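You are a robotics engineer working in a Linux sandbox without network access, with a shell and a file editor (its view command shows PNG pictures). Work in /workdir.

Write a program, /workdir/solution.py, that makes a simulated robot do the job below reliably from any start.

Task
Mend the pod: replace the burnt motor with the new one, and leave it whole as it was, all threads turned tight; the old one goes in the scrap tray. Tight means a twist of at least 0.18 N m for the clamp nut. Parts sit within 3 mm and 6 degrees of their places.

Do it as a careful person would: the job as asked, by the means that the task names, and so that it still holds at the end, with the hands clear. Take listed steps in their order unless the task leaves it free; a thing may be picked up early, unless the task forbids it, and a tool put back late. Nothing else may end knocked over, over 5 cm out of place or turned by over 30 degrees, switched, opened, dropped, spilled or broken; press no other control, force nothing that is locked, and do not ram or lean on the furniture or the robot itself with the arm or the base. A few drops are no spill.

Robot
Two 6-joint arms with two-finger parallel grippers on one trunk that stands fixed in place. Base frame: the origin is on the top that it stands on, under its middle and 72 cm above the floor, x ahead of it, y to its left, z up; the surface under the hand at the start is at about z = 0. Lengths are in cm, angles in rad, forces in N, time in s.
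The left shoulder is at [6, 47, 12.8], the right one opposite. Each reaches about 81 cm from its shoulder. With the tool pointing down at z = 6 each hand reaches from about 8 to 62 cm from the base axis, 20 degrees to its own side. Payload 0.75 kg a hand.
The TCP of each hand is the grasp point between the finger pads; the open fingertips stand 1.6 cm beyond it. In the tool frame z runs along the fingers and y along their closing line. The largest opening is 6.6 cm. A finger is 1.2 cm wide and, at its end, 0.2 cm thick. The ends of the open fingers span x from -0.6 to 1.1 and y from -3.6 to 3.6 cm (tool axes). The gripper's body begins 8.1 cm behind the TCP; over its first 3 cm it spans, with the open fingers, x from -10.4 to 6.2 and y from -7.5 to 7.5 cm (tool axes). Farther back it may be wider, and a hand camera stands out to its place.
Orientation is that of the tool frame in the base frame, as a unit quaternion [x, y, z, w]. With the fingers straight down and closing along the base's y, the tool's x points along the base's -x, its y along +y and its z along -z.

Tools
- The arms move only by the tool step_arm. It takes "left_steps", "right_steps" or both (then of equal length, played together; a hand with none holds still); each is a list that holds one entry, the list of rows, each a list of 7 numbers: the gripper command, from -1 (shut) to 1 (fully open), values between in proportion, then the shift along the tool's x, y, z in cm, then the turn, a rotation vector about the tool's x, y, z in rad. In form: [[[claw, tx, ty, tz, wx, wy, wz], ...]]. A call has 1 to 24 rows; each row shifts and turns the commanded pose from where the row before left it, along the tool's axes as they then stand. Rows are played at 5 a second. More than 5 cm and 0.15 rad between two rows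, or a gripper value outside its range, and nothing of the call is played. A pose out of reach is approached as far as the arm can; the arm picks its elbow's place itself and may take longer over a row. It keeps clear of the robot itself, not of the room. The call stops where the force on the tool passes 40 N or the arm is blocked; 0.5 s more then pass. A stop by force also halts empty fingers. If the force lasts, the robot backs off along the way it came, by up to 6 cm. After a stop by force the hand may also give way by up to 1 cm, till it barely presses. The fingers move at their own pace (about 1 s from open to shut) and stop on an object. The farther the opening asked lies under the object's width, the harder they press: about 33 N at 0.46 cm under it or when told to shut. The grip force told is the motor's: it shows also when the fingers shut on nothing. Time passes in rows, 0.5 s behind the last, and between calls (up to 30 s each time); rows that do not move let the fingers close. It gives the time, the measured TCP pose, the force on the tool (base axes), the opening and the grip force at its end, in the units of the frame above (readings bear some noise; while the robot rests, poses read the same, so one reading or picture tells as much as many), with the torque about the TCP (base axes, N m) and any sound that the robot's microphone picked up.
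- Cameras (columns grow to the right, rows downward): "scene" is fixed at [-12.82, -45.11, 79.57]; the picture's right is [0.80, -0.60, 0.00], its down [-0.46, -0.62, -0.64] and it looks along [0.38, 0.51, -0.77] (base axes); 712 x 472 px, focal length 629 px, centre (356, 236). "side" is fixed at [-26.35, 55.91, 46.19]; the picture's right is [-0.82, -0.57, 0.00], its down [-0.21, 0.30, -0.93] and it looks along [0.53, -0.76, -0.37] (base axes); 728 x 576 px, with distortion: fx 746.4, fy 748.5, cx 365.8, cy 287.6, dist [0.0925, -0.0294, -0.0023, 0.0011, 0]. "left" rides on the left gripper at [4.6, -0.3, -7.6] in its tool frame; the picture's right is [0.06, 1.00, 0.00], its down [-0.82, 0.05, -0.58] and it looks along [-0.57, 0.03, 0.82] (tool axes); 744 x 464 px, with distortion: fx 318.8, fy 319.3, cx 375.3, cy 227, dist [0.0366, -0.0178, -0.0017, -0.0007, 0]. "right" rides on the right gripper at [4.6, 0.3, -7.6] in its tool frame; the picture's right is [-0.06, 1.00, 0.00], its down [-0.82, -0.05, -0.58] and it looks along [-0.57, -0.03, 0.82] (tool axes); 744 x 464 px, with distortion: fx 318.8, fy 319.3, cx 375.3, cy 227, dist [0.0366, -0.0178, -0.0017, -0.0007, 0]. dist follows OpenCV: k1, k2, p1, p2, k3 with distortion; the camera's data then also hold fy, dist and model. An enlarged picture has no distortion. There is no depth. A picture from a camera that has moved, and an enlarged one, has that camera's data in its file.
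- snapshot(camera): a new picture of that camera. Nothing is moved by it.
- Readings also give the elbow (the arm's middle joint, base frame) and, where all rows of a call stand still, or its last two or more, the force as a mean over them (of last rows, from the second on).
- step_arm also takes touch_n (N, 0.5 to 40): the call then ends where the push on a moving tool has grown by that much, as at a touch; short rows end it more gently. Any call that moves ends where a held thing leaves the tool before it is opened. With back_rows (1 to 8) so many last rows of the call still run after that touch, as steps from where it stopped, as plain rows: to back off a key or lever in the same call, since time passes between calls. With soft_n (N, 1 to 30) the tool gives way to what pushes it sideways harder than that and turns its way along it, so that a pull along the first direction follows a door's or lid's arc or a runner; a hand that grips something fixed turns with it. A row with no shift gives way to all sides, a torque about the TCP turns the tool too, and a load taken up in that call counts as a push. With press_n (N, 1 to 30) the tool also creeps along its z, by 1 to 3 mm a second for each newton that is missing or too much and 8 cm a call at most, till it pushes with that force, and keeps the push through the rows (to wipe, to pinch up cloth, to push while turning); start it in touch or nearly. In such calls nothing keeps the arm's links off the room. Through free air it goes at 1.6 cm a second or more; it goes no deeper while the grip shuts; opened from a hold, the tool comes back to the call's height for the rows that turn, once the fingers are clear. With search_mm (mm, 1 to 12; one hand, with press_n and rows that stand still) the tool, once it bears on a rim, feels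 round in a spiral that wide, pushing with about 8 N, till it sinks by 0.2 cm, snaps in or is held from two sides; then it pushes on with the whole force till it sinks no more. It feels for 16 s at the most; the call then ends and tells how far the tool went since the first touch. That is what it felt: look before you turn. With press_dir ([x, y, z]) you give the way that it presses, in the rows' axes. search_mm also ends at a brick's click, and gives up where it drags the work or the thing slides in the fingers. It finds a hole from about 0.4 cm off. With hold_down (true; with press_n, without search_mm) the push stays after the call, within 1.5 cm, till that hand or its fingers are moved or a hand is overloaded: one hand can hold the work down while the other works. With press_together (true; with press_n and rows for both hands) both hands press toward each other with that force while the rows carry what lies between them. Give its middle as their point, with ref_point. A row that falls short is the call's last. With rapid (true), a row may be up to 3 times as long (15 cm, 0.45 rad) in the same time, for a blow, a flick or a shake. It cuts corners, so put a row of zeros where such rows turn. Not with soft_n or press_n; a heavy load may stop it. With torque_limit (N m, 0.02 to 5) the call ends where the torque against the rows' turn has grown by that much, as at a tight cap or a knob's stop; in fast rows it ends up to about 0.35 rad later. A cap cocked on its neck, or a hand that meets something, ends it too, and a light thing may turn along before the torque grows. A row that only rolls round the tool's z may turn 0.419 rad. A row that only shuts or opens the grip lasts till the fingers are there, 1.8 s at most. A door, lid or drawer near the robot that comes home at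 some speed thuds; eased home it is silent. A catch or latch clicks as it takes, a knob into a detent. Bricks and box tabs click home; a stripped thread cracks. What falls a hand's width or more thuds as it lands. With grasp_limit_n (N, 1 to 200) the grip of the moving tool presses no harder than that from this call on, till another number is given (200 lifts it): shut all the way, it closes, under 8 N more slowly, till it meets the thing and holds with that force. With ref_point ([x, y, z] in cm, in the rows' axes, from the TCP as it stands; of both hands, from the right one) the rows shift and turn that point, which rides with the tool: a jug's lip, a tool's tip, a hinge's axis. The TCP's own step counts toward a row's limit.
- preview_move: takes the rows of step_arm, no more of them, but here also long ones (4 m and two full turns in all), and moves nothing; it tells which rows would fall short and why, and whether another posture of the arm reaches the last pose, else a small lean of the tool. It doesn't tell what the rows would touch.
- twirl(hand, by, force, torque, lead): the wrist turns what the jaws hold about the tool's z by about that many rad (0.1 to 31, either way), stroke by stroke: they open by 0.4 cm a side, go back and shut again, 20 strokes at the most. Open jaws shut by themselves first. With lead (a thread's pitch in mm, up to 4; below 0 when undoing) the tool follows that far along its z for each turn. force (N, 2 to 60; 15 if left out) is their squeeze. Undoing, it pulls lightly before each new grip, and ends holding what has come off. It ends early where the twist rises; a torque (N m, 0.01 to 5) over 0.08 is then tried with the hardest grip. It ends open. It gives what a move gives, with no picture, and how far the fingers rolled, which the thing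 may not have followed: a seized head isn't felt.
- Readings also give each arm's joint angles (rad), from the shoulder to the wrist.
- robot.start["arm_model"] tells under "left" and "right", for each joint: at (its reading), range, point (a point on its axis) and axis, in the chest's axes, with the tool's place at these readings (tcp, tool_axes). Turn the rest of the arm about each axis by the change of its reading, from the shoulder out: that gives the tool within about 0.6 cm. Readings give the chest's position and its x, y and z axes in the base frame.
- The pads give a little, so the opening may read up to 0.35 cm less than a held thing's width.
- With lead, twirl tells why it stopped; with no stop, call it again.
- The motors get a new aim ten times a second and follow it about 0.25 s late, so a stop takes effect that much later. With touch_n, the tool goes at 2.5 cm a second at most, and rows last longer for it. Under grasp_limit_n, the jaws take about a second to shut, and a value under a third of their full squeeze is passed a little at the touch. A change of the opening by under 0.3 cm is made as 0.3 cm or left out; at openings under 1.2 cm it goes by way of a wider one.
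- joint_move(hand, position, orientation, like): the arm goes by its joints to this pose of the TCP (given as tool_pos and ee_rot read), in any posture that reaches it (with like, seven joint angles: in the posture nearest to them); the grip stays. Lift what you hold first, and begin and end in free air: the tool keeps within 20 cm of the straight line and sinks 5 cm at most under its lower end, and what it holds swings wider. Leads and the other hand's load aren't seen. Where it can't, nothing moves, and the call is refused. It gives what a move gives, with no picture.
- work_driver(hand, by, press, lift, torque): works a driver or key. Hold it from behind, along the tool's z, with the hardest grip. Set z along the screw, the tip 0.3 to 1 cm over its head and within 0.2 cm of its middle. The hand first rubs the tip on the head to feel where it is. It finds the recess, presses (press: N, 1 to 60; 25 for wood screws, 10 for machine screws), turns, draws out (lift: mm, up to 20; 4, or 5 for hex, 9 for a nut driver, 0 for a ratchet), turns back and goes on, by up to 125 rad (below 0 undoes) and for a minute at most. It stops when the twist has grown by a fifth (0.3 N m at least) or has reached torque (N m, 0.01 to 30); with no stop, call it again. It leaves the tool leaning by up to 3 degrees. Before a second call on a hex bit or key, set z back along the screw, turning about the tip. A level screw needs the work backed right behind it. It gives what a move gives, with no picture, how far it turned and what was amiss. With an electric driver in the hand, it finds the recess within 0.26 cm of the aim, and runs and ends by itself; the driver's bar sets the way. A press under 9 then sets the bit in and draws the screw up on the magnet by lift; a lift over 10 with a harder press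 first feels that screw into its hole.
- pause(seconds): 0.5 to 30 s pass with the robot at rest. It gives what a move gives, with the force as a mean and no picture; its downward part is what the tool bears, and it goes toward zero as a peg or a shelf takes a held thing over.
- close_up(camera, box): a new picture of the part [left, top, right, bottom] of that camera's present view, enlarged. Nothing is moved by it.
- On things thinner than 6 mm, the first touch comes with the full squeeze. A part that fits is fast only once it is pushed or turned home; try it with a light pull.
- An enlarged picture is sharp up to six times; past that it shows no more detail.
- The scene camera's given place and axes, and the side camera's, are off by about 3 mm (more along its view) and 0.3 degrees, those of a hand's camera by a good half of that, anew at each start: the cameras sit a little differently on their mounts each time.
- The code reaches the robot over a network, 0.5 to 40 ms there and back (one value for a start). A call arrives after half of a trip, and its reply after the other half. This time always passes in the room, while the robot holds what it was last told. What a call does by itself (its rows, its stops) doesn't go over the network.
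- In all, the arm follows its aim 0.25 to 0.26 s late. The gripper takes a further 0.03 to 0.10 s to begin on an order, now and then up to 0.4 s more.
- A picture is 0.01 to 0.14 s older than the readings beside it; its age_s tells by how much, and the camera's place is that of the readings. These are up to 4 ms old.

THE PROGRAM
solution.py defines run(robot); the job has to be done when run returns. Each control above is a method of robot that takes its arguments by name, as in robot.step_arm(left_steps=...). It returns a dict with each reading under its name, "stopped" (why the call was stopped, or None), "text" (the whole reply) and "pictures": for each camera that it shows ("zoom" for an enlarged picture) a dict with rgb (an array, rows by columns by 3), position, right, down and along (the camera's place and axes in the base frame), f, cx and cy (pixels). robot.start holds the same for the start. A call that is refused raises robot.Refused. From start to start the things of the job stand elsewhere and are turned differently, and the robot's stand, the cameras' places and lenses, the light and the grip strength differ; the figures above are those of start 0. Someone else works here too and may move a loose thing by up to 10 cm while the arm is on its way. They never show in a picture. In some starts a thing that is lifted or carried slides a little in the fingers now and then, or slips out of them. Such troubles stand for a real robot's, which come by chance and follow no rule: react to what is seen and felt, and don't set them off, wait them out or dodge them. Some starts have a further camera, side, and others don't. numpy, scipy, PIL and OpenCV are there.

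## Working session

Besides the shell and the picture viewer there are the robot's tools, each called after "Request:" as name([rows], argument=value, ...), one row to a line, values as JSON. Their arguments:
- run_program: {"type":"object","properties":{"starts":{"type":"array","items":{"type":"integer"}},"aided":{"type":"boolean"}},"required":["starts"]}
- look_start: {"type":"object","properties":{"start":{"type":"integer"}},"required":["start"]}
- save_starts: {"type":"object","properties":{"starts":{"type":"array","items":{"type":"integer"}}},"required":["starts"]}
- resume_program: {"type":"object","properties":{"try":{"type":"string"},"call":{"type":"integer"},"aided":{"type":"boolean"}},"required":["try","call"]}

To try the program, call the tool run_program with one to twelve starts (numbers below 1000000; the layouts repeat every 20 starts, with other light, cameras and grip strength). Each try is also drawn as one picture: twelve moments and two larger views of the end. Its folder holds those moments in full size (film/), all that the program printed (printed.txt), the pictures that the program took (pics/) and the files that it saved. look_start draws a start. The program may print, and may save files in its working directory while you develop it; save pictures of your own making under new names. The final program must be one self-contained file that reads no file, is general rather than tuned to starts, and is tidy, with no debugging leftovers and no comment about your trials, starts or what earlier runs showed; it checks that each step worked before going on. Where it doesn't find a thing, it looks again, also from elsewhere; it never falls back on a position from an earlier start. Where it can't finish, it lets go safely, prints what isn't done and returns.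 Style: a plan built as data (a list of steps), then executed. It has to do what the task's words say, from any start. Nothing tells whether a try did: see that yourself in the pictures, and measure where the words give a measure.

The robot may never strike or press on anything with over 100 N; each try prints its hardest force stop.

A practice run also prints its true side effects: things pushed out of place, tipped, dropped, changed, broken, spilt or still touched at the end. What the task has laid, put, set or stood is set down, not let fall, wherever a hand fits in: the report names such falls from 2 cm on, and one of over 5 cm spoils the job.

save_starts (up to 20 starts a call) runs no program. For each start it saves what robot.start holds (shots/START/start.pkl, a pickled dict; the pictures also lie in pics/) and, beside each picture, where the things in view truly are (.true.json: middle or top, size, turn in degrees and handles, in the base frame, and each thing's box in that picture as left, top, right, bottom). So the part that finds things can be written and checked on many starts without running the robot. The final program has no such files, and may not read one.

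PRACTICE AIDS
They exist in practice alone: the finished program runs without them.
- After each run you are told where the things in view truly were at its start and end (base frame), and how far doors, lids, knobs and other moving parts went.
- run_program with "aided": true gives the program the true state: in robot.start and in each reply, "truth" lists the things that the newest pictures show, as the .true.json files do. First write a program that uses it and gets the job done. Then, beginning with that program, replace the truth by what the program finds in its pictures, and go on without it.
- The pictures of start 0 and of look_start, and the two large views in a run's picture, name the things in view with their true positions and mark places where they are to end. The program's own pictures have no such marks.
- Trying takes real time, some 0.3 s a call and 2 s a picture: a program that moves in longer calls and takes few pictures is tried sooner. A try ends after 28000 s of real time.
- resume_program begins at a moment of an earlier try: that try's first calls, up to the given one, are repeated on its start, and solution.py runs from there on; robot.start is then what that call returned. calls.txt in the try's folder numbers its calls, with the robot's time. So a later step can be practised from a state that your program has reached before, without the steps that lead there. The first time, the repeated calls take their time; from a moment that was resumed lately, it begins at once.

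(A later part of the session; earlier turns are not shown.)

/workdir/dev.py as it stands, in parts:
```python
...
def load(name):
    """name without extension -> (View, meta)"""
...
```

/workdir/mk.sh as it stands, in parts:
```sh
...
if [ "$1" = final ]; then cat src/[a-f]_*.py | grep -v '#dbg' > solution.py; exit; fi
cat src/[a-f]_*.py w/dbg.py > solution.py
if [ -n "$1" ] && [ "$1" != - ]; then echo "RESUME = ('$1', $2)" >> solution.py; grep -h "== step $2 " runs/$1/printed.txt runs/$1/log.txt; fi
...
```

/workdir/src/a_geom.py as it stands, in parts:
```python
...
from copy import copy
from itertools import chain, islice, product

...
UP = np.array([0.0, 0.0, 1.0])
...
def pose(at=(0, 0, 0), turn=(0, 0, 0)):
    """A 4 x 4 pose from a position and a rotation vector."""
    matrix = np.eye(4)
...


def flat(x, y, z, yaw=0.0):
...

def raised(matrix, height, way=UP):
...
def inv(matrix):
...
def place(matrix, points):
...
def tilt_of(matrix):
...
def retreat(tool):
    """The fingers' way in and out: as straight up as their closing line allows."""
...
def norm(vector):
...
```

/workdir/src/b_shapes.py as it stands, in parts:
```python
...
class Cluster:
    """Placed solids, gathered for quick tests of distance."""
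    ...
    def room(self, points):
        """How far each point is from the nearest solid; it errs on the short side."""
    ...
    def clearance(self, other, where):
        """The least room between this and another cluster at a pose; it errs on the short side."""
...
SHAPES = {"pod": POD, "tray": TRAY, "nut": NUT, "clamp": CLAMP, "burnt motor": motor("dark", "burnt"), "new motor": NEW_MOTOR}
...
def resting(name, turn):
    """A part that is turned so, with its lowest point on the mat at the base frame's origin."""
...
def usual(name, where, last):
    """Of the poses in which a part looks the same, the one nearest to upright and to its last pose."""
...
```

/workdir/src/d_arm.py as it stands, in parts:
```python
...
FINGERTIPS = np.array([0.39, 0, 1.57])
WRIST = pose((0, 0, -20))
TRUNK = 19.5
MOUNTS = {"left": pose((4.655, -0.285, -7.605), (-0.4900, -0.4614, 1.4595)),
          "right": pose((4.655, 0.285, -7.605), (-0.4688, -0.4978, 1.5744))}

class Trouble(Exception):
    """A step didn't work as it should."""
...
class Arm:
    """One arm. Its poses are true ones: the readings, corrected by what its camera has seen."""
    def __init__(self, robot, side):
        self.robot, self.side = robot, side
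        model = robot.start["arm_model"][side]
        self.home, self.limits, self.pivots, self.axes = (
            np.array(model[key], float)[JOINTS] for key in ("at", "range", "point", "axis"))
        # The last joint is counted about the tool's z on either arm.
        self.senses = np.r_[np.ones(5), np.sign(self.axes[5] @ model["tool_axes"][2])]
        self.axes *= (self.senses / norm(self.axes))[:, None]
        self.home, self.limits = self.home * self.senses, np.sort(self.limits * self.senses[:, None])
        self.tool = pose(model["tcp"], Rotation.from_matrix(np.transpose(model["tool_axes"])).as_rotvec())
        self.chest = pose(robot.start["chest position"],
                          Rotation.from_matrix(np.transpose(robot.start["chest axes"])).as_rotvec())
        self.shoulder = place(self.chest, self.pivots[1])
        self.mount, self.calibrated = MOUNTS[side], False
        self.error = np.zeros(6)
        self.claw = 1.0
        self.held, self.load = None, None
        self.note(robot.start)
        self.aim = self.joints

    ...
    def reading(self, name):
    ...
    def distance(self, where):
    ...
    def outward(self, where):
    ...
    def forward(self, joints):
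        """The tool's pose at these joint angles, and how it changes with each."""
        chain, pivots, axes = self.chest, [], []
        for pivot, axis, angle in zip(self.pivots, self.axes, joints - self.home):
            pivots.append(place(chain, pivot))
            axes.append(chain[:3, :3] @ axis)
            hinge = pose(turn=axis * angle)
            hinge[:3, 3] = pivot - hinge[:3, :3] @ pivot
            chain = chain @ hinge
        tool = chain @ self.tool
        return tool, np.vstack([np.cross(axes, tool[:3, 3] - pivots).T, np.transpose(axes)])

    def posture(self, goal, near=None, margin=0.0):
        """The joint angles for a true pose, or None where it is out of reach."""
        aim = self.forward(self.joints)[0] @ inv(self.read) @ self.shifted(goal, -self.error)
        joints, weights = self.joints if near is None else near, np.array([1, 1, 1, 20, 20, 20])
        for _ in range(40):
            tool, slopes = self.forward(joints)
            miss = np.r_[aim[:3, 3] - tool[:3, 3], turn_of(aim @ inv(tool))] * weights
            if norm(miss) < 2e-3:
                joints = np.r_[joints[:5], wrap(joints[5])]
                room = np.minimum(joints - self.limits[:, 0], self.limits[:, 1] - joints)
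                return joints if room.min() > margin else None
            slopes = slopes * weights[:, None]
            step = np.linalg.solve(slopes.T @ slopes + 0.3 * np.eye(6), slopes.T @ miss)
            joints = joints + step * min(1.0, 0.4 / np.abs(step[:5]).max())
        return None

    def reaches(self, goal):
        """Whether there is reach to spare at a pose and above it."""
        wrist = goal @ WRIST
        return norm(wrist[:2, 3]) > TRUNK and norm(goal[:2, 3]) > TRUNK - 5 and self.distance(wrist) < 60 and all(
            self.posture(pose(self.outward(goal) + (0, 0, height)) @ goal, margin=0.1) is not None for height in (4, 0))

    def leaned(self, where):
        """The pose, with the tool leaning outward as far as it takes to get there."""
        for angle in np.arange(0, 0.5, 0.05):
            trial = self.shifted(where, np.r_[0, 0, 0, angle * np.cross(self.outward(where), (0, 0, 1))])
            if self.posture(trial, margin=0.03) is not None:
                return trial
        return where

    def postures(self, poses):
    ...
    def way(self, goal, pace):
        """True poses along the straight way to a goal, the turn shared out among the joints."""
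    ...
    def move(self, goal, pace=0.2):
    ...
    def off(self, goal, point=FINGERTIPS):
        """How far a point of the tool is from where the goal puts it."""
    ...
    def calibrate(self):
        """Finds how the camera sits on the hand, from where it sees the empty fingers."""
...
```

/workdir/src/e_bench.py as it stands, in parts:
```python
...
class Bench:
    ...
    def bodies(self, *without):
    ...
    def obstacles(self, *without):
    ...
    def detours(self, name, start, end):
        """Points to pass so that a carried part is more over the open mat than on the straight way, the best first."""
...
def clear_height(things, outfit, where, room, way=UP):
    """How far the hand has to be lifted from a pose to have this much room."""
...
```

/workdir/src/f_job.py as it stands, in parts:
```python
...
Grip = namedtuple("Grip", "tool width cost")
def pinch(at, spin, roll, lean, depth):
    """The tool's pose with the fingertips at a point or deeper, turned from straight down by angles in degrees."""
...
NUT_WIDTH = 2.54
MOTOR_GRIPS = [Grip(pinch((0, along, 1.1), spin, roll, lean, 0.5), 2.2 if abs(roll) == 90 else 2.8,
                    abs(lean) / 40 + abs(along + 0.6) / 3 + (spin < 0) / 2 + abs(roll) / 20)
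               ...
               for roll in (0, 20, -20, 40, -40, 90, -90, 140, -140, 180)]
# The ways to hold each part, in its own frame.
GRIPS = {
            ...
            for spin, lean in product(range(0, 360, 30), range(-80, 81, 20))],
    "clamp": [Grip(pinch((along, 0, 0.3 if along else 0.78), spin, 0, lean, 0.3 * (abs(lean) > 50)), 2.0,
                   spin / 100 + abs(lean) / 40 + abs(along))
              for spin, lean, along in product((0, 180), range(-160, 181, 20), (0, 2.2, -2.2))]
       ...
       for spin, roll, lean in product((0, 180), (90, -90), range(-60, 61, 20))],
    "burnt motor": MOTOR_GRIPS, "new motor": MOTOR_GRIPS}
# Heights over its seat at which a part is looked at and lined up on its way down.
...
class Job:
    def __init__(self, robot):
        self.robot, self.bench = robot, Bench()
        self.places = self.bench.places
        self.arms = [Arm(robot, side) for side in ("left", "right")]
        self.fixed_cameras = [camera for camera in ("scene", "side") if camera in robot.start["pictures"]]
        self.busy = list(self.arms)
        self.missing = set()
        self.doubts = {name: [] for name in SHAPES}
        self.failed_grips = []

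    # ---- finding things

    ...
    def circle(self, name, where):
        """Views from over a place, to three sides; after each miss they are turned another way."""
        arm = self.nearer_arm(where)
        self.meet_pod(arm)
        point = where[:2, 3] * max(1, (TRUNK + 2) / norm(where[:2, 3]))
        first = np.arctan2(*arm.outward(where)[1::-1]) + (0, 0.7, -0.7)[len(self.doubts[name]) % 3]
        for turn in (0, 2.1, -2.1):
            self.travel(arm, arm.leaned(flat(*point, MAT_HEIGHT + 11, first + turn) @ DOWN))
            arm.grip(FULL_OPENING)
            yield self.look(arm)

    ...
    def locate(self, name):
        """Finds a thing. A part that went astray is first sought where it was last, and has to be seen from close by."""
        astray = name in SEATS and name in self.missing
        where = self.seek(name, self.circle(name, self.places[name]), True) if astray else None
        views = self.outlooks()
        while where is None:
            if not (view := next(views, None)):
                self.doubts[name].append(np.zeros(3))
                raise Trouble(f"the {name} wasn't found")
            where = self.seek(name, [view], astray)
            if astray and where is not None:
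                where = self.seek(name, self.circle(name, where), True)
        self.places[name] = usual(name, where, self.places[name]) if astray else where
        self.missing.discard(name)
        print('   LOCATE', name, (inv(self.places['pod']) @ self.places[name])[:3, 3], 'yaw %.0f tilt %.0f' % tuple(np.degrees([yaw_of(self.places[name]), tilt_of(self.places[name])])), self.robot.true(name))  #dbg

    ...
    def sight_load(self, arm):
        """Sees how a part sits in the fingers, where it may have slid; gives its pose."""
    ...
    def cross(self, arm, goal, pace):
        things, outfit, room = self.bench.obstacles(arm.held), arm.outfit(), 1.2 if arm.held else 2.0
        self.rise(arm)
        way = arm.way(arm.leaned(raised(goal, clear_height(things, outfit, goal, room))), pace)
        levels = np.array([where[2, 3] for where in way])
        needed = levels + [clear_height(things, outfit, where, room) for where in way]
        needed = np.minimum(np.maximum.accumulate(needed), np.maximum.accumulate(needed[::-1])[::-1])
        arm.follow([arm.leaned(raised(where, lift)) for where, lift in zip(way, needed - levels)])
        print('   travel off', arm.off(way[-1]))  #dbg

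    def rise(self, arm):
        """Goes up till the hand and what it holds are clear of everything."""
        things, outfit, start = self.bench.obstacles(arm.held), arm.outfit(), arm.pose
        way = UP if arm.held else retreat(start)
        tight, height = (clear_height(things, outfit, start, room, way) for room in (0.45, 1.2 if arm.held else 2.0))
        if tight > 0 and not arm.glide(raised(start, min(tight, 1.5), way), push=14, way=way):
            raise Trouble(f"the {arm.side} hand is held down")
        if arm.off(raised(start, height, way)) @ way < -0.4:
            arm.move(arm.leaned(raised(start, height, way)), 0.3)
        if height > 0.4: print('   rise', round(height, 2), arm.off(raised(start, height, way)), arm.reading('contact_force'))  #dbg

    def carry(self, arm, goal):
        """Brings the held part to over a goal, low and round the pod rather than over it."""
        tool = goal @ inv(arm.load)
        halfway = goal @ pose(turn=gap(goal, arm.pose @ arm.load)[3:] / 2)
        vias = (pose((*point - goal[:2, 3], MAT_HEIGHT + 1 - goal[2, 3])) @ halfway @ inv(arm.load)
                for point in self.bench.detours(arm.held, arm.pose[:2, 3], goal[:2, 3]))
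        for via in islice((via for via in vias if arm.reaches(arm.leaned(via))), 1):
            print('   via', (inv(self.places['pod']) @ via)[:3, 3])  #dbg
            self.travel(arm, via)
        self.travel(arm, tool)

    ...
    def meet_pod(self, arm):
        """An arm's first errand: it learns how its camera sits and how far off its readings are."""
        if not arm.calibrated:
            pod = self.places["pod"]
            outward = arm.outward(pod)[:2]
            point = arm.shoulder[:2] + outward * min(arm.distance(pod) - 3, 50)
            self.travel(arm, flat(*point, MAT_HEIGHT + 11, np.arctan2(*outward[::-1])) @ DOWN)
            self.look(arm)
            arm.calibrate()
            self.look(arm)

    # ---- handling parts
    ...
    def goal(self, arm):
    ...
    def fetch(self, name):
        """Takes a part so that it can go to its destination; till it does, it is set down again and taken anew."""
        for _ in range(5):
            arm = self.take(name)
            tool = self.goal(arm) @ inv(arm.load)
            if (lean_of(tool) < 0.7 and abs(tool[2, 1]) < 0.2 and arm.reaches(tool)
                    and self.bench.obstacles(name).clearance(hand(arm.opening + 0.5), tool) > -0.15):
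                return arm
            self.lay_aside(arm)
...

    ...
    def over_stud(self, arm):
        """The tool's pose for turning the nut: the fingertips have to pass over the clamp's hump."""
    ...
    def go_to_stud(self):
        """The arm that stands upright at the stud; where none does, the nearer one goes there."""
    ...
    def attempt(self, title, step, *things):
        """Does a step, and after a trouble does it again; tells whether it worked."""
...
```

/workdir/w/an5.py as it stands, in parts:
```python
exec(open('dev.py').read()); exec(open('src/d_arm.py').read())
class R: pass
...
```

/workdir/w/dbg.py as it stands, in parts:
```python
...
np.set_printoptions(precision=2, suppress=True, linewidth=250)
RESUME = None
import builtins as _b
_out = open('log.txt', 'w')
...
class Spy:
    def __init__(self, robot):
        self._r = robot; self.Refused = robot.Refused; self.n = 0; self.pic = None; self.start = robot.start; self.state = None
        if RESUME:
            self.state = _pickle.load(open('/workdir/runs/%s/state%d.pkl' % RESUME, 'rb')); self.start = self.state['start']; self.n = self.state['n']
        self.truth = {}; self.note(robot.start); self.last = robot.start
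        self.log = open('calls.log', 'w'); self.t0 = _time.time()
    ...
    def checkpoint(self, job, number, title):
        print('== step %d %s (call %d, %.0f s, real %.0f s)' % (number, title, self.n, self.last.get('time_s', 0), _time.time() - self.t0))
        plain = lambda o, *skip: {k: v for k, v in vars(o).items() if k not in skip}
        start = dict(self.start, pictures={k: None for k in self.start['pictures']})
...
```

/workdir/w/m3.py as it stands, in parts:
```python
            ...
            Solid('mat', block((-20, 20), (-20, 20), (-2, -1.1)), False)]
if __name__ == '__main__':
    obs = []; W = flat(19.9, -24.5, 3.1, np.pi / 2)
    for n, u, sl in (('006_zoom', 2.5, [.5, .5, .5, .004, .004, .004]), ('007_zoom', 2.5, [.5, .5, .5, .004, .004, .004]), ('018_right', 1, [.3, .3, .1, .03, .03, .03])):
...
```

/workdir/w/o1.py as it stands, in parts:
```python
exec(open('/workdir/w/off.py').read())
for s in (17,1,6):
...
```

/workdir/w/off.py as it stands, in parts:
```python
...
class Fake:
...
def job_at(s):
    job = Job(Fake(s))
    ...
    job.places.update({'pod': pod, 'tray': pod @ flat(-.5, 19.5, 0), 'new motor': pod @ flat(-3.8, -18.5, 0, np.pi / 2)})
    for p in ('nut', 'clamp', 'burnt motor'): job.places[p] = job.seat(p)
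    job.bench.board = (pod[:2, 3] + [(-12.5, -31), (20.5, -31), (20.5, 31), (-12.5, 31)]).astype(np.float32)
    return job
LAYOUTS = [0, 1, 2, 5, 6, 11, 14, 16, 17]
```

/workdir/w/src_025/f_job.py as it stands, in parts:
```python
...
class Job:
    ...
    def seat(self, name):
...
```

```bash
cd /workdir && python3 - <<'EOF'
def sub(path, a, b):
    s = open(path).read(); assert a in s, (path, a); open(path, 'w').write(s.replace(a, b))
s = open('src/d_arm.py').read()
s = s.replace('chain, pivots, axes = self.chest', 'link, pivots, axes = self.chest').replace('place(chain, pivot)', 'place(link, pivot)').replace('chain[:3, :3] @ axis', 'link[:3, :3] @ axis').replace('chain = chain @ hinge', 'link = link @ hinge').replace('tool = chain @ self.tool', 'tool = link @ self.tool')
open('src/d_arm.py', 'w').write(s)
sub('src/d_arm.py', 'return joints if room.min() > margin else None', 'return joints if np.all(room > margin) else None')
sub('src/d_arm.py', '@ goal, margin=0.1) is not None', '@ goal, margin=SPARE) is not None')
sub('src/d_arm.py', 'TRUNK = 19.5\n', 'TRUNK = 19.5\nSPARE = np.array([0.1, 0.1, 0.1, 0.1, 0.1, 0.3])\n')
f = 'src/f_job.py'
sub(f, '''            arm.calibrate()
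            self.look(arm)
''', '''            arm.calibrate()
''')
sub(f, '''                self.doubts[name].append(np.zeros(3))
''', '')
sub(f, '''after each miss they are turned another way."""''', '''each round is turned another way."""''')
sub(f, '''(0, 0.7, -0.7)[len(self.doubts[name]) % 3]''', 'next(self.rounds)')
sub(f, '''        self.failed_grips = []
''', '''        self.failed_grips = []
        self.rounds = cycle((0, 0.7, -0.7))
''')
sub(f, '''                self.rise(arm)
                return
''', '''                self.rise(arm)
                arm.roll(0)
                self.sight_load(arm)
                return
''')
sub('src/a_geom.py', 'chain, islice', 'chain, cycle, islice')
s = open('w/dbg.py').read()
i = s.index("        plain = lambda")
s = s[:i]
s = s.replace('''        if RESUME:
            self.state = _pickle.load(open('/workdir/runs/%s/state%d.pkl' % RESUME, 'rb')); self.start = self.state['start']; self.n = self.state['n']
''', '').replace('RESUME = None\n', '')
open('w/dbg.py', 'w').write(s)
sub('w/off.py', 'job.seat(p)', 'job.bench.seat(p)')
EOF
cat > w/o2.py <<'EOF'
# kinematic dry run of the plan with random displacements
exec(open('/workdir/w/off.py').read())
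import sys, builtins
MODE = sys.argv[3] if len(sys.argv) > 3 else 'move'
STORY = []
def print(*a):
    t = str(a[0])
    if t.startswith('  take'): STORY.append('%s:%s' % (a[2][0], a[1][:3]) + ('(%s)' % a[-1].replace('lean ', '').replace(' askew ', '/') if a[-1] != 'lean 0 askew 0' else ''))
    if t.startswith('  set down'): STORY.append('@%.0f,%.0f' % tuple(a[2][:2]) + ('[%s]' % a[3] if not a[3].startswith('tilt 0') else ''))
    if t.startswith('   via'): STORY.append('~%.0f,%.0f' % tuple(a[1][:2]))
    if t.startswith('Trouble'): STORY.append('!' + t.split(': ')[-1])
def follow(self, poses):
    path = self.postures(poses); self.joints = self.aim = path[-1]; self.read = poses[-1]; self.trace += [p[2, 3] for p in poses] if self.held else []
Arm.trace = []
Arm.follow = follow
Arm.settle = lambda self, goal, *a, **k: self.move(goal)
def glide(self, goal, point=FINGERTIPS, push=8, way=UP):
    self.postures([goal])
    if self.held and goal[2, 3] < self.pose[2, 3]: goal = raised(goal, 0.8 if push == 9 else 1.5)
    self.move(goal); return True
Arm.glide = glide
def grip(self, opening, force=200):
    self.opening = opening or self.opening - 0.9; self.claw = 0 if opening else -1
Arm.grip = grip
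def roll(self, to, **k):
    to = np.clip(to, -2.95, 2.95); self.read = self.read @ pose(turn=(0, 0, to - self.joints[5])); self.joints = np.r_[self.joints[:5], to]; self.aim = self.joints; return False
Arm.roll = roll
Arm.calibrate = lambda self: setattr(self, 'calibrated', True)
def look(self, arm):
    if arm.held: self.places[arm.held] = arm.pose @ arm.load
Job.look = look
def sight(self, arm, name, guess, slack):
    self.look(arm); self.places[name] = arm.pose @ arm.load if guess is None else guess; return True
Job.sight = sight
def topple(name, w):
    """the face that a part falls onto"""
    pts = np.concatenate([s.points for s in SHAPES[name]]); com = np.array({'nut': (0, 0, .75), 'clamp': (0, 0, .5)}.get(name, (0, -.6, 1.1)))
    R = Rotation.from_matrix(w[:3, :3]); height = lambda R: -R.apply(pts - com)[:, 2].min()
    for step in (0.03, 0.01, 0.003):
        for _ in range(200):
            best = min((Rotation.from_rotvec(step * np.array((np.cos(a), np.sin(a), 0))) * R for a in np.arange(0, 6.28, 0.1309)), key=height)
            if height(best) >= height(R) - 1e-6: break
            R = best
    r = resting(name, pose(turn=R.as_rotvec())); r[:2, 3] = place(w, com)[:2] - R.apply(com)[:2]
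    return r
def locate(self, name):
    for _ in self.circle(name, self.places[name]): break
    if tilt_of(self.places[name]) > 0.1: self.places[name] = usual(name, topple(name, self.places[name]), self.places[name])
    self.missing.discard(name)
Job.locate = locate
def disturb(job, name, rng):
    shape = Cluster([(SHAPES[name], np.eye(4))]); things = Cluster(job.bench.bodies(name)[1:])
    for _ in range(100):
        a, r = rng.uniform(0, 6.28), rng.uniform(5, 10)
        w = pose((r * np.cos(a), r * np.sin(a), 0)) @ job.places[name] @ flat(0, 0, 0, rng.normal() * 0.15)
        if MODE == 'fall': w = usual(name, topple(name, pose(w[:3, 3], Rotation.random(random_state=rng.integers(1e9)).as_rotvec())), w)
        if min(map(job.bench.inset, place(w, shape.points))) > 0 and things.clearance(shape, w) > 1.0:
            job.places[name] = w; STORY.append('<%s %.0f,%.0f t%.0f>' % (name[:3], *(w[:2, 3] - job.places['pod'][:2, 3]), np.degrees(tilt_of(w)))); return
Fake.Refused = KeyboardInterrupt
def dry(s, seed):
    job = job_at(s); STORY.clear(); rng = np.random.default_rng(seed * 100 + s); Arm.trace.clear(); t0 = time.time()
    arm = job.go_to_stud(); arm.move(job.over_stud(arm)); arm.roll(-2.9); arm.grip(0)
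    arm.held, arm.load = 'nut', inv(arm.pose) @ job.places['nut']; job.rise(arm); arm.roll(0); job.look(arm)
    ok = True
    for step, name in ((Job.put_aside, 'nut'), (Job.put_aside, 'clamp'), (Job.scrap, 'burnt motor'), (Job.fit, 'new motor'), (Job.fit, 'clamp'), (Job.insert, 'nut')):
        if seed and step in (Job.fit, Job.insert): disturb(job, name, rng)
        ok = ok and job.attempt(name, step, name)
    builtins.print(s, seed, 'OK' if ok else 'FAIL', job.places['pod'][:2, 3], ' '.join(STORY)[:600], 'top %.1f' % max(Arm.trace), '%.0fs' % (time.time() - t0), flush=True)
for seed in range(int(sys.argv[1]), int(sys.argv[2])):
    for s in LAYOUTS: dry(s, seed)
EOF
export OMP_NUM_THREADS=1; timeout 550 python3 w/o2.py 0 1
```

```text
0 0 OK [23.7 -6. ] @10,-6 r:cla @4,-13 r:bur(30/30) ~-10,-1 @-0,20 r:new(10/10) r:cla r:nut top 11.0 2s
1 0 OK [33.7 -6. ] @7,-12 r:cla @8,-18 ~13,-3 r:bur(30/30) ~-10,-1 @-0,20 r:new(10/10) r:cla ~11,-6 r:nut top 11.0 2s
2 0 OK [23.7 -1. ] @8,-8 r:cla @6,-14 l:bur @-0,20 r:new(10/10) r:cla r:nut top 11.0 2s
5 0 OK [28.7  4. ] @11,12 ~12,0 l:cla @11,17 l:bur ~-9,-5 @-0,20 r:new(20/20) l:cla l:nut ~13,0 top 12.4 3s
6 0 OK [28.7  9. ] @13,10 ~12,-3 l:cla @-7,8 l:bur(10/10) @-0,20 r:new(30/30) l:cla l:nut ~13,-3 top 11.2 3s
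11 0 OK [28.7 -1. ] @7,-12 r:cla @8,-18 ~13,-3 l:bur ~-9,-5 @-0,20 r:new(10/10) r:cla ~11,-6 r:nut(20/20) top 11.0 3s
14 0 OK [23.7  4. ] @12,10 ~12,-3 l:cla @12,16 l:bur @-0,20 r:new(20/20) l:cla l:nut ~13,-3 top 12.3 3s
16 0 OK [28.7 -6. ] @9,-8 r:cla @7,-14 r:bur(30/30) ~-10,-1 @-0,20 r:new(10/10) r:cla r:nut top 11.0 2s
17 0 OK [33.7 -1. ] @3,-13 ~11,-6 r:cla @8,-19 ~10,-8 l:bur ~-9,-1 @-0,20 r:new(20/20) r:cla ~10,-8 r:nut(20/20) ~12,-3 top 11.0 3s
```

```bash
cd /workdir && python3 - <<'EOF'
def sub(path, a, b):
    s = open(path).read(); assert a in s, (path, a); open(path, 'w').write(s.replace(a, b))
sub('src/f_job.py', "for point in self.bench.detours(arm.held, arm.pose[:2, 3], goal[:2, 3]))", "for point in self.bench.detours(arm.held, arm.pose[:2, 3], goal[:2, 3]) if norm(point) > TRUNK)")
EOF
export OMP_NUM_THREADS=1; (timeout 550 python3 w/o2.py 1 9 > w/o2a.txt 2>&1 &) ; timeout 550 python3 w/o2.py 1 5 fall > w/o2b.txt 2>&1; sleep 5; grep -c OK w/o2a.txt; grep -v ' OK ' w/o2a.txt | cut -c1-500; grep '!' w/o2a.txt | grep OK | cut -c1-400; echo; sed -e 's/@.*@-0,20//' w/o2b.txt | cut -c1-420
```

```text
72

0 1 OK [23.7 -6. ]  <new 1,-25 t81> r:new(9/90) @0,-24[tilt 38 lean 52] r:new(18/20) @0,-20 r:new(10/10) ~-9,-7 <cla 12,-15 t0> r:cla <nut 16,-10 t90> r:nut(10/80) @10,-10[tilt 46 lean 34] r:nut top 11.0 3s
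1 1 OK [33.7 -6. ]  <new 2,-21 t81> r:new(9/90) @1,-24[tilt 38 lean 52] r:new(7/40) @-2,-14[tilt 14 lean 26] r:new <cla 4,-24 t90> r:cla(0/90) @4,-19[tilt 38 lean 52] r:cla <nut 13,-16 t90> r:nut(10/80) @8,-12[tilt 46 lean 34] r:nut top 11.0 4s
2 1 OK [23.7 -1. ]  <new 1,-12 t116> r:new(26/90) @-3,-18[tilt 38 lean 52] r:new(7/40) @-3,-19[tilt 14 lean 26] r:new(10/10) <cla 3,-21 t0> r:cla <nut -1,-12 t0> r:nut ~11,-6 top 11.0 3s
5 1 OK [28.7  4. ]  <new -10,-26 t81> r:new(9/90) @10,-4[tilt 38 lean 52] l:new(18/20) @15,22 ~12,4 l:new(10/10) ~11,-4 <cla 12,25 t0> l:cla <nut 10,19 t90> l:nut(30/60) @15,23[tilt 8 lean 52] l:nut ~13,0 top 12.4 6s
6 1 OK [28.7  9. ]  <new 2,-18 t0> r:new(30/30) <cla -11,13 t0> l:cla ~-9,3 <nut 16,15 t90> l:nut(30/60) @12,11[tilt 26 lean 34] l:nut ~12,-3 top 11.2 3s
11 1 OK [28.7 -1. ]  <new -0,-14 t81> r:new(9/90) @-3,-20[tilt 38 lean 52] r:new(18/20) @-2,-13 r:new(10/10) <cla 8,-23 t90> r:cla(0/90) @7,-19[tilt 38 lean 52] r:cla ~-8,-6 <nut 4,-18 t90> r:nut(30/60) @6,-16[tilt 8 lean 52] r:nut(20/20) top 11.0 4s
14 1 FAIL [23.7  4. ]  <new -5,-24 t64> r:new(26/41) @8,-10[tilt 15 lean 26] r:new(10/10) <cla 17,12 t90> l:cla(20/90) @12,18[tilt 38 lean 52] !the left hand can't reach [37.5 20.9  9. ] @12,18[tilt 38 lean 52] !the left hand can't reach [37.5 20.9  9. ] @12,18[tilt 38 lean 52] !the left hand can't reach [37.5 20.9  9. ] @12,18[tilt 38 lean 52] !the left hand can't reach [37.5 20.9  9. ] @12,18[tilt 38 lean 52] !the 
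16 1 OK [28.7 -6. ]  <new -9,-20 t0> r:new(10/10) <cla 13,-14 t90> r:cla(0/90) @6,-14[tilt 38 lean 52] !the right hand can't reach [ 34.2 -20.5  13. ] r:cla <nut 4,-13 t0> r:nut ~11,-6 top 11.0 3s
17 1 OK [33.7 -1. ]  <new -0,-23 t0> r:new(20/20) <cla 1,-19 t0> r:cla ~-8,-6 <nut 6,-21 t90> r:nut(30/60) @7,-16[tilt 8 lean 52] r:nut(20/20) top 11.0 2s
0 2 FAIL [23.7 -6. ]  <new -9,-25 t99> r:new(9/90) @-1,-22[tilt 38 lean 52] r:new(18/20) @-2,-20 r:new(10/10) ~-8,-7 <cla -2,-17 t180> r:cla(20/160) @-3,-14[tilt 91 lean 69] r:cla(20/160) @-4,-14[tilt 91 lean 69] r:cla(20/160) @-3,-13[tilt 91 lean 69] r:cla(20/160) @-3,-13[tilt 91 lean 69] r:cla(20/160) @-3,-13[tilt 91 lean 69] !no hand can bring the clamp to its place r:cla(20/160) @-3,-13[tilt 91 lean 69] r:cla(20/
1 2 FAIL [33.7 -6. ]  <new -7,-26 t180> r:new(30/150) @-4,-16[tilt 90 lean 60] !no hand can get at the new motor !no hand can get at the new motor !no hand can get at the new motor !no hand can get at the new motor !no hand can get at the new motor !no hand can get at the new motor !no hand can get at the new motor !no hand can get at the new motor <cla 15,-24 t90> <nut 1,-14 t0> top 11.0 2s
2 2 OK [23.7 -1. ]  <new -8,-12 t99> r:new(9/90) @-6,-24[tilt 38 lean 52] r:new(7/40) @-6,-24[tilt 14 lean 26] r:new(10/10) <cla 10,-20 t62> r:cla(28/90) @8,-19[tilt 38 lean 52] r:cla <nut 10,-16 t0> r:nut top 11.0 3s
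5 2 OK [28.7  4. ]  <new 1,-22 t99> r:new(9/90) @10,-4[tilt 38 lean 52] !the right hand can't reach [38.2 -0.  13. ] l:new(12/41) @13,4[tilt 15 lean 26] l:new(10/10) @14,5 l:new(10/10) <cla 16,21 t90> l:cla(20/90) @13,20[tilt 38 lean 52] l:cla <nut 18,7 t90> l:nut(30/60) @12,12[tilt 26 lean 34] l:nut ~13,0 top 12.4 6s
6 2 OK [28.7  9. ]  <new 0,-23 t47> r:new(7/40) @-0,-16[tilt 14 lean 26] r:new(30/30) <cla -10,13 t90> l:cla(0/90) @-9,14[tilt 38 lean 52] l:cla(20/20) ~-9,4 <nut 14,16 t90> l:nut(30/60) @15,23[tilt 8 lean 52] l:nut ~12,-3 top 11.2 4s
11 2 FAIL [28.7 -1. ]  <new -9,-11 t180> l:new(30/150) @-8,0[tilt 107 lean 43] r:new(0/180) @-0,-13[tilt 137 lean 43] ~-7,-9 r:new(30/150) @-1,-13[tilt 98 lean 52] r:new(30/150) @-2,-13[tilt 98 lean 52] r:new(30/150) @-2,-13[tilt 98 lean 52] !no hand can bring the new motor to its place r:new(30/150) @-2,-14[tilt 90 lean 60] !no hand can get at the new motor !no hand can get at the new motor !no hand can get at the n
14 2 OK [23.7  4. ]  <new 2,-15 t0> r:new(20/20) <cla 14,25 t90> l:cla(20/90) @14,24[tilt 38 lean 52] l:cla <nut 13,3 t90> r:nut(41/60) @8,-4[tilt 26 lean 34] l:nut top 12.4 4s
16 2 OK [28.7 -6. ]  <new 4,-23 t0> r:new(10/10) ~-7,-7 <cla 1,-23 t0> r:cla <nut 16,-12 t90> r:nut(30/60) @7,-12[tilt 26 lean 34] r:nut top 11.0 2s
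17 2 OK [33.7 -1. ]  <new 2,-25 t64> r:new(24/40) @1,-25[tilt 14 lean 26] r:new(20/20) <cla 12,-22 t90> r:cla(0/90) @10,-19[tilt 38 lean 52] r:cla <nut -0,-22 t0> r:nut(20/20) ~11,-6 top 11.0 3s
0 3 OK [23.7 -6. ]  <new -7,-26 t0> r:new(10/10) <cla 5,-22 t90> r:cla(0/90) @3,-16[tilt 38 lean 52] r:cla <nut 8,-13 t90> r:nut(10/80) @7,-10[tilt 28 lean 52] r:nut top 11.0 2s
1 3 OK [33.7 -6. ]  <new -8,-15 t0> r:new(10/10) <cla 13,-23 t0> r:cla(20/20) ~9,-8 <nut 12,-10 t0> r:nut top 11.0 2s
2 3 FAIL [23.7 -1. ]  <new -3,-27 t90> !no hand can get at the new motor !no hand can get at the new motor !no hand can get at the new motor !no hand can get at the new motor !no hand can get at the new motor !no hand can get at the new motor !no hand can get at the new motor !no hand can get at the new motor <cla 4,-24 t0> <nut 15,-10 t90> top 11.0 1s
5 3 OK [28.7  4. ]  <new -5,-27 t0> r:new(20/20) <cla 9,23 t90> l:cla(20/90) @13,23[tilt 38 lean 52] l:cla <nut 14,17 t90> !no hand can get at the nut l:nut(30/60) @12,12[tilt 26 lean 34] l:nut ~12,-0 top 12.4 4s
6 3 FAIL [28.7  9. ]  <new 2,-16 t180> r:new(30/150) @-0,-14[tilt 90 lean 60] !no hand can get at the new motor !no hand can get at the new motor !no hand can get at the new motor !no hand can get at the new motor !no hand can get at the new motor !no hand can get at the new motor !no hand can get at the new motor !no hand can get at the new motor <cla -9,-1 t90> <nut 13,16 t0> top 11.2 2s
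11 3 OK [28.7 -1. ]  <new 1,-12 t0> r:new(10/10) <cla 13,-11 t0> r:cla(20/20) <nut 12,-9 t0> r:nut(20/20) top 11.0 2s
14 3 FAIL [23.7  4. ]  <new 4,-23 t81> r:new(9/90) @11,-4[tilt 38 lean 52] !the right hand can't reach [34.6 -1.   5.7] @11,-4[tilt 38 lean 52] !the right hand can't reach [34.6 -1.   5.7] @11,-4[tilt 38 lean 52] !the right hand can't reach [34.6 -1.   5.7] @11,-4[tilt 38 lean 52] !the right hand can't reach [34.6 -1.   5.7] @11,-4[tilt 38 lean 52] !the right hand can't reach [34.6 -1.   5.7] @11,-4[tilt 38 lean 52] 
16 3 OK [28.7 -6. ]  <new 1,-19 t0> r:new(10/10) <cla 12,-19 t0> r:cla <nut 13,-11 t0> r:nut top 11.0 1s
17 3 FAIL [33.7 -1. ]  <new 3,-24 t99> r:new(9/90) @-1,-22[tilt 38 lean 52] r:new(18/20) @-1,-20 r:new(20/20) <cla 13,-16 t180> r:cla(20/160) @6,-19[tilt 91 lean 69] r:cla(20/160) @6,-19[tilt 91 lean 69] r:cla(20/160) @6,-19[tilt 91 lean 69] r:cla(20/160) @6,-19[tilt 91 lean 69] r:cla(20/160) @6,-19[tilt 91 lean 69] !no hand can bring the clamp to its place r:cla(20/160) @6,-19[tilt 91 lean 69] r:cla(20/160) @6,-19[t
0 4 OK [23.7 -6. ]  <new -6,-13 t133> r:new(7/140) @-5,-16[tilt 106 lean 34] r:new(16/90) @-6,-16[tilt 38 lean 52] r:new(18/20) @-6,-16 r:new(10/10) <cla 9,-11 t90> r:cla(0/90) @8,-13[tilt 38 lean 52] r:cla <nut 16,-8 t0> r:nut top 11.0 3s
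1 4 OK [33.7 -6. ]  <new -6,-25 t47> r:new(7/40) @-5,-22[tilt 14 lean 26] r:new(10/10) <cla 14,-22 t90> r:cla(20/90) @8,-19[tilt 38 lean 52] r:cla ~11,-6 <nut 12,-18 t90> r:nut(30/60) @7,-13[tilt 26 lean 34] r:nut top 11.0 2s
2 4 FAIL [23.7 -1. ]  <new -1,-22 t0> r:new(10/10) <cla 6,-21 t90> r:cla(0/90) @4,-18[tilt 38 lean 52] !the right hand can't reach [ 41.4 -16.5  14.5] !the right hand can't reach [ 41.4 -16.5  14.5] !the right hand can't reach [ 41.4 -16.5  14.5] !the right hand can't reach [ 41.4 -16.5  14.5] !the right hand can't reach [ 41.4 -16.5  14.5] !the right hand can't reach [ 41.4 -16.5  14.5] !the right hand can't reach [
5 4 OK [28.7  4. ]  <new 1,-22 t116> r:new(26/90) @-1,-14[tilt 38 lean 52] r:new(18/20) @-8,-4 r:new(10/10) <cla 17,11 t90> l:cla(20/90) @13,20[tilt 38 lean 52] l:cla <nut 11,22 t90> l:nut(41/60) @11,24[tilt 26 lean 34] l:nut ~13,-0 top 16.1 4s
6 4 FAIL [28.7  9. ]  <new 0,-17 t180> l:new(30/150) @8,-4[tilt 98 lean 52] l:new(10/170) @10,16[tilt 127 lean 43] ~10,-7 l:new(30/150) @11,17[tilt 98 lean 52] l:new(30/150) @14,23[tilt 90 lean 60] !no hand can get at the new motor !no hand can get at the new motor !no hand can get at the new motor !no hand can get at the new motor !no hand can get at the new motor !no hand can get at the new motor !no hand can get a
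11 4 OK [28.7 -1. ]  <new 2,-22 t0> r:new(10/10) <cla 6,-24 t0> r:cla <nut 3,-15 t0> r:nut(20/20) ~11,-6 top 11.0 2s
14 4 FAIL [23.7  4. ]  <new 2,-16 t180> r:new(30/150) @7,-4[tilt 98 lean 52] l:new(10/170) @13,4[tilt 127 lean 43] l:new(30/150) @13,26[tilt 98 lean 52] ~9,9 l:new(30/150) @9,26[tilt 98 lean 52] l:new(30/150) @10,24[tilt 90 lean 60] !no hand can bring the new motor to its place !no hand can get at the new motor !no hand can get at the new motor !no hand can get at the new motor !no hand can get at the new motor !no h
16 4 FAIL [28.7 -6. ]  <new -3,-26 t0> r:new(10/10) <cla 1,-15 t180> r:cla(20/160) @1,-13[tilt 91 lean 69] r:cla(20/160) @1,-13[tilt 91 lean 69] r:cla(20/160) @1,-13[tilt 91 lean 69] r:cla(20/160) @1,-13[tilt 91 lean 69] r:cla(20/160) @1,-13[tilt 91 lean 69] !no hand can bring the clamp to its place r:cla(20/160) @1,-13[tilt 91 lean 69] r:cla(20/160) @1,-13[tilt 91 lean 69] r:cla(20/160) @1,-13[tilt 91 lean 69] r:cla
17 4 FAIL [33.7 -1. ]  <new -8,-22 t180> r:new(30/150) @-6,-22[tilt 98 lean 52] r:new(30/150) @-4,-16[tilt 90 lean 60] !no hand can get at the new motor !no hand can get at the new motor !no hand can get at the new motor !no hand can get at the new motor !no hand can get at the new motor !no hand can get at the new motor !no hand can get at the new motor !no hand can get at the new motor <cla 9,-25 t90> <nut -1,-22 t
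```

```bash
cd /workdir && python3 - <<'EOF'
def sub(path, a, b):
    s = open(path).read(); assert a in s, (path, a); open(path, 'w').write(s.replace(a, b))
f = 'src/f_job.py'
s = open(f).read()
i, j = s.index('MOTOR_GRIPS = '), s.index('# The ways to hold each part')
s = s[:i] + '''MOTOR_GRIPS = [Grip(pinch((0, along, 1.1), spin, roll, lean, 0.25 if roll % 90 else 0.5), 2.2 if abs(roll) == 90 else 2.8,
                    abs(lean) / 40 + abs(along + 0.6) / 3 + (spin < 0) / 2 + abs(roll) / 20)
               for spin, along in product((90, -90), (-1.35, -1.0, -0.6))
               for roll, lean in [*product([0], range(-30, 31, 10)), *product((20, -20, 40, -40, 90, -90, 160, -160, 180), [0])]]
''' + s[j:]
s = s.replace('''spin, 0, lean, 0.3 * (abs(lean) > 50)), 2.0,
                   spin / 100''', '''spin, 0, lean, 0), 2.0, spin / 100''')
open(f, 'w').write(s)
s = open('w/o2.py').read()
s = s.replace("for seed in range(int", "if __name__ == '__main__':\n  for seed in range(int")
open('w/o2.py', 'w').write(s)
EOF
cat > w/t1.py <<'EOF'
import sys; sys.argv = ['', '0', '0', 'fall']
exec(open('/workdir/w/o2.py').read())
j = job_at(0); builtins.print(j.arms[0].limits, j.arms[1].limits)
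import traceback
def attempt(self, title, step, *things):
    try: step(self, *things); return True
    except Trouble as t:
        builtins.print(t, [f.name for f in traceback.extract_tb(t.__traceback__)]); a = self.busy[0]; builtins.print('joints', a.joints, a.pose[:3, 3], a.pose[:3, 2]); return False
Job.attempt = attempt
for s, seed in ((14, 1), (16, 1), (5, 2), (14, 3), (2, 4)): dry(s, seed)
EOF
OMP_NUM_THREADS=1 python3 w/t1.py | cut -c1-300
```

```text
[[-3.05  3.05]
 [-1.82  1.22]
 [ 0.03  3.11]
 [-3.05  3.05]
 [-1.83  2.2 ]
 [-3.05  3.05]] [[-3.05  3.05]
 [-1.82  1.22]
 [ 0.03  3.11]
 [-3.05  3.05]
 [-1.83  2.2 ]
 [-3.05  3.05]]
the right hand can't reach [ 45.  -14.6  17. ] ['attempt', 'fit', 'insert', 'fetch', 'lay_aside', 'set_down', 'recover', 'locate', 'circle', 'travel', 'cross', 'rise', 'glide', 'postures']
joints [0.46 0.99 0.44 0.85 2.16 2.82] [ 43.93 -14.07  16.03] [-0.7   0.35 -0.62]
14 1 FAIL [23.7  4. ] @12,10 ~12,-3 l:cla @12,16 l:bur @-0,20 <new -5,-24 t64> r:new(26/90) @6,-12[tilt 38 lean 52] <cla 17,12 t90> <nut 7,11 t0> top 12.3 2s
the right hand can't reach [ 34.2 -20.5  13. ] ['attempt', 'fit', 'insert', 'fetch', 'lay_aside', 'set_down', 'recover', 'locate', 'circle', 'travel', 'cross', 'way', 'postures']
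joints [ 0.48 -0.05  2.58  1.94  0.5   2.31] [ 32.42 -23.1    5.96] [ 0.36  0.7  -0.62]
16 1 FAIL [28.7 -6. ] @9,-8 r:cla @7,-14 r:bur(30/30) ~-10,-1 @-0,20 <new -9,-20 t0> r:new(10/10) <cla 13,-14 t90> r:cla(0/90) @6,-14[tilt 38 lean 52] <nut 15,-8 t0> top 11.0 2s
the right hand can't reach [38.2 -0.  13. ] ['attempt', 'fit', 'insert', 'fetch', 'lay_aside', 'set_down', 'recover', 'locate', 'circle', 'travel', 'cross', 'way', 'postures']
joints [0.92 0.36 1.94 2.   0.13 2.62] [36.95 -2.72  6.32] [ 0.38  0.69 -0.62]
5 2 FAIL [28.7  4. ] @11,12 ~12,0 l:cla @11,17 l:bur ~-9,-5 @-0,20 <new 1,-22 t99> r:new(9/90) @10,-4[tilt 38 lean 52] <cla 16,21 t90> <nut 18,7 t90> top 12.4 2s
the right hand can't reach [34.6 -1.   5.7] ['attempt', 'fit', 'insert', 'fetch', 'lay_aside', 'set_down', 'carry', 'travel', 'cross', 'follow', 'postures']
joints [ 0.97  0.19  1.94 -0.13  1.11 -2.39] [ 27.72 -19.43   5.64] [ 0.04 -0.14 -0.99]
14 3 FAIL [23.7  4. ] @12,10 ~12,-3 l:cla @12,16 l:bur @-0,20 <new 4,-23 t81> r:new(9/90) @11,-4[tilt 38 lean 52] <cla 17,21 t180> <nut 11,19 t0> top 12.3 2s
the right hand can't reach [ 41.4 -16.5  14.5] ['attempt', 'fit', 'insert', 'fetch', 'lay_aside', 'set_down', 'recover', 'locate', 'circle', 'travel', 'cross', 'rise', 'glide', 'postures']
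joints [ 0.56  0.82  0.76  0.44  2.12 -1.07] [ 40.46 -16.69  13.32] [-0.65  0.02 -0.76]
2 4 FAIL [23.7 -1. ] @8,-8 r:cla @6,-14 l:bur @-0,20 <new -1,-22 t0> r:new(10/10) <cla 6,-21 t90> r:cla(0/90) @4,-18[tilt 38 lean 52] <nut 9,-15 t0> top 11.0 1s
```

```bash
cd /workdir && python3 - <<'EOF'
def sub(path, a, b):
    s = open(path).read(); assert a in s, (path, a); open(path, 'w').write(s.replace(a, b))
s = open('src/d_arm.py').read()
i, j = s.index('    def reaches('), s.index('    def leaned(')
s = s[:i] + '''    def reaches(self, goal):
        """Whether there is reach to spare at a pose and above it, with the wrist well bent and clear of the trunk."""
        wrist = goal @ WRIST
        postures = (self.posture(pose(self.outward(goal) + UP * height) @ goal, margin=SPARE) for height in (4, 0))
        return (norm(wrist[:2, 3]) > TRUNK and norm(goal[:2, 3]) > TRUNK - 5 and self.distance(wrist) < 60
                and all(joints is not None and abs(joints[3]) < 1.3 and joints[4] > 0.5 for joints in postures))

''' + s[j:]
open('src/d_arm.py', 'w').write(s)
s = open('src/f_job.py').read()
i, j = s.index('    def rise('), s.index('    def carry(')
s = s[:i] + '''    def rise(self, arm):
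        """Goes up till the hand and what it holds are clear of everything; where it is tight, by feel."""
        things, outfit, way = self.bench.obstacles(arm.held), arm.outfit(), UP if arm.held else retreat(arm.pose)
        tight = min(clear_height(things, outfit, arm.pose, 0.45, way), 1.5)
        if tight > 0 and not arm.glide(raised(arm.pose, tight, way), push=14, way=way):
            raise Trouble(f"the {arm.side} hand is held down")
        height = clear_height(things, outfit, arm.pose, 1.2 if arm.held else 2.0)
        if height > 0.4:
            arm.move(arm.leaned(raised(arm.pose, height)), 0.3)
            print('   rise', round(height, 2), arm.reading('contact_force'))  #dbg

''' + s[j:]
open('src/f_job.py', 'w').write(s)
EOF
export OMP_NUM_THREADS=1; (timeout 550 python3 w/o2.py 5 9 fall > w/o2a.txt 2>&1 &) ; timeout 550 python3 w/o2.py 1 5 fall > w/o2b.txt 2>&1; sleep 25; cat w/o2a.txt w/o2b.txt | grep -c ' OK '; cat w/o2a.txt w/o2b.txt | grep -e FAIL -e '!' | sed -e 's/@.*@-0,20//' | cut -c1-380
```

```text
58
1 5 FAIL [33.7 -6. ]  <new 3,-26 t0> r:new(10/10) <cla 10,-22 t180> r:cla(40/140) @11,-22[tilt 88 lean 52] r:cla(40/140) @7,-19[tilt 88 lean 52] r:cla(40/140) @10,-20[tilt 88 lean 52] r:cla(40/140) @7,-19[tilt 88 lean 52] r:cla(40/140) @10,-20[tilt 88 lean 52] !no hand can bring the clamp to its place r:cla(40/140) @7,-19[tilt 88 lean 52] r:cla(40/140) @10,-20[tilt 88 lean 52] 
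14 5 FAIL [23.7  4. ]  <new -8,-27 t64> r:new(24/40) @9,-4[tilt 6 lean 34] r:new(10/10) <cla 17,22 t61> !no hand can get at the clamp !no hand can get at the clamp !no hand can get at the clamp !no hand can get at the clamp !no hand can get at the clamp !no hand can get at the clamp !no hand can get at the clamp !no hand can get at the clamp <nut 13,3 t90> top 12.3 2s
0 6 FAIL [23.7 -6. ]  <new -3,-13 t180> r:new(20/160) @-4,-16[tilt 117 lean 43] r:new(44/160) @-4,-16[tilt 117 lean 43] r:new(44/160) @-4,-16[tilt 117 lean 43] r:new(44/160) @-4,-16[tilt 117 lean 43] r:new(44/160) @-4,-16[tilt 117 lean 43] !no hand can bring the new motor to its place r:new(44/160) @-4,-16[tilt 117 lean 43] r:new(44/160) @-4,-16[tilt 117 lean 43] r:new(44/160) 
5 7 FAIL [28.7  4. ]  <new -9,-18 t180> r:new(20/160) @-1,-13[tilt 117 lean 43] r:new(26/90) @-1,-13[tilt 38 lean 52] r:new(27/20) @-1,-13 r:new(20/20) <cla 14,26 t180> l:cla(20/160) @14,26[tilt 91 lean 69] l:cla(40/140) @11,20[tilt 88 lean 52] l:cla(40/140) @10,18[tilt 88 lean 52] l:cla(40/140) @10,18[tilt 88 lean 52] l:cla(40/140) @10,18[tilt 88 lean 52] !no hand can bring th
14 7 FAIL [23.7  4. ]  <new -9,-20 t99> r:new(9/90) @6,-10[tilt 38 lean 52] r:new(18/20) @9,-7 r:new(10/10) <cla 12,21 t90> l:cla(0/90) @12,20[tilt 38 lean 52] l:cla <nut 18,17 t90> !no hand can get at the nut !no hand can get at the nut !no hand can get at the nut !no hand can get at the nut !no hand can get at the nut !no hand can get at the nut !no hand can get at the nut !n
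6 1 FAIL [28.7  9. ]  <new 2,-18 t0> r:new(20/20) <cla -11,13 t0> l:cla ~-9,3 <nut 16,15 t90> !no hand can get at the nut !no hand can get at the nut !no hand can get at the nut !no hand can get at the nut !no hand can get at the nut !no hand can get at the nut !no hand can get at the nut !no hand can get at the nut top 11.2 2s
0 2 FAIL [23.7 -6. ]  <new -9,-25 t99> r:new(9/90) @-1,-22[tilt 38 lean 52] r:new(18/20) @-2,-20 r:new(10/10) ~-8,-7 <cla -2,-17 t180> r:cla(40/140) @-4,-16[tilt 71 lean 69] r:cla <nut 8,-1 t90> !no hand can get at the nut !no hand can get at the nut !no hand can get at the nut !no hand can get at the nut !no hand can get at the nut !no hand can get at the nut !no hand can get 
2 3 FAIL [23.7 -1. ]  <new -3,-27 t90> !no hand can get at the new motor !no hand can get at the new motor !no hand can get at the new motor !no hand can get at the new motor !no hand can get at the new motor !no hand can get at the new motor !no hand can get at the new motor !no hand can get at the new motor <cla 4,-24 t0> <nut 15,-10 t90> top 11.0 1s
5 3 OK [28.7  4. ]  <new -5,-27 t0> r:new(20/20) <cla 9,23 t90> l:cla(20/90) @11,20[tilt 38 lean 52] l:cla <nut 14,17 t90> !no hand can get at the nut l:nut(10/80) @12,12[tilt 46 lean 34] l:nut ~12,-0 top 12.4 3s
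```

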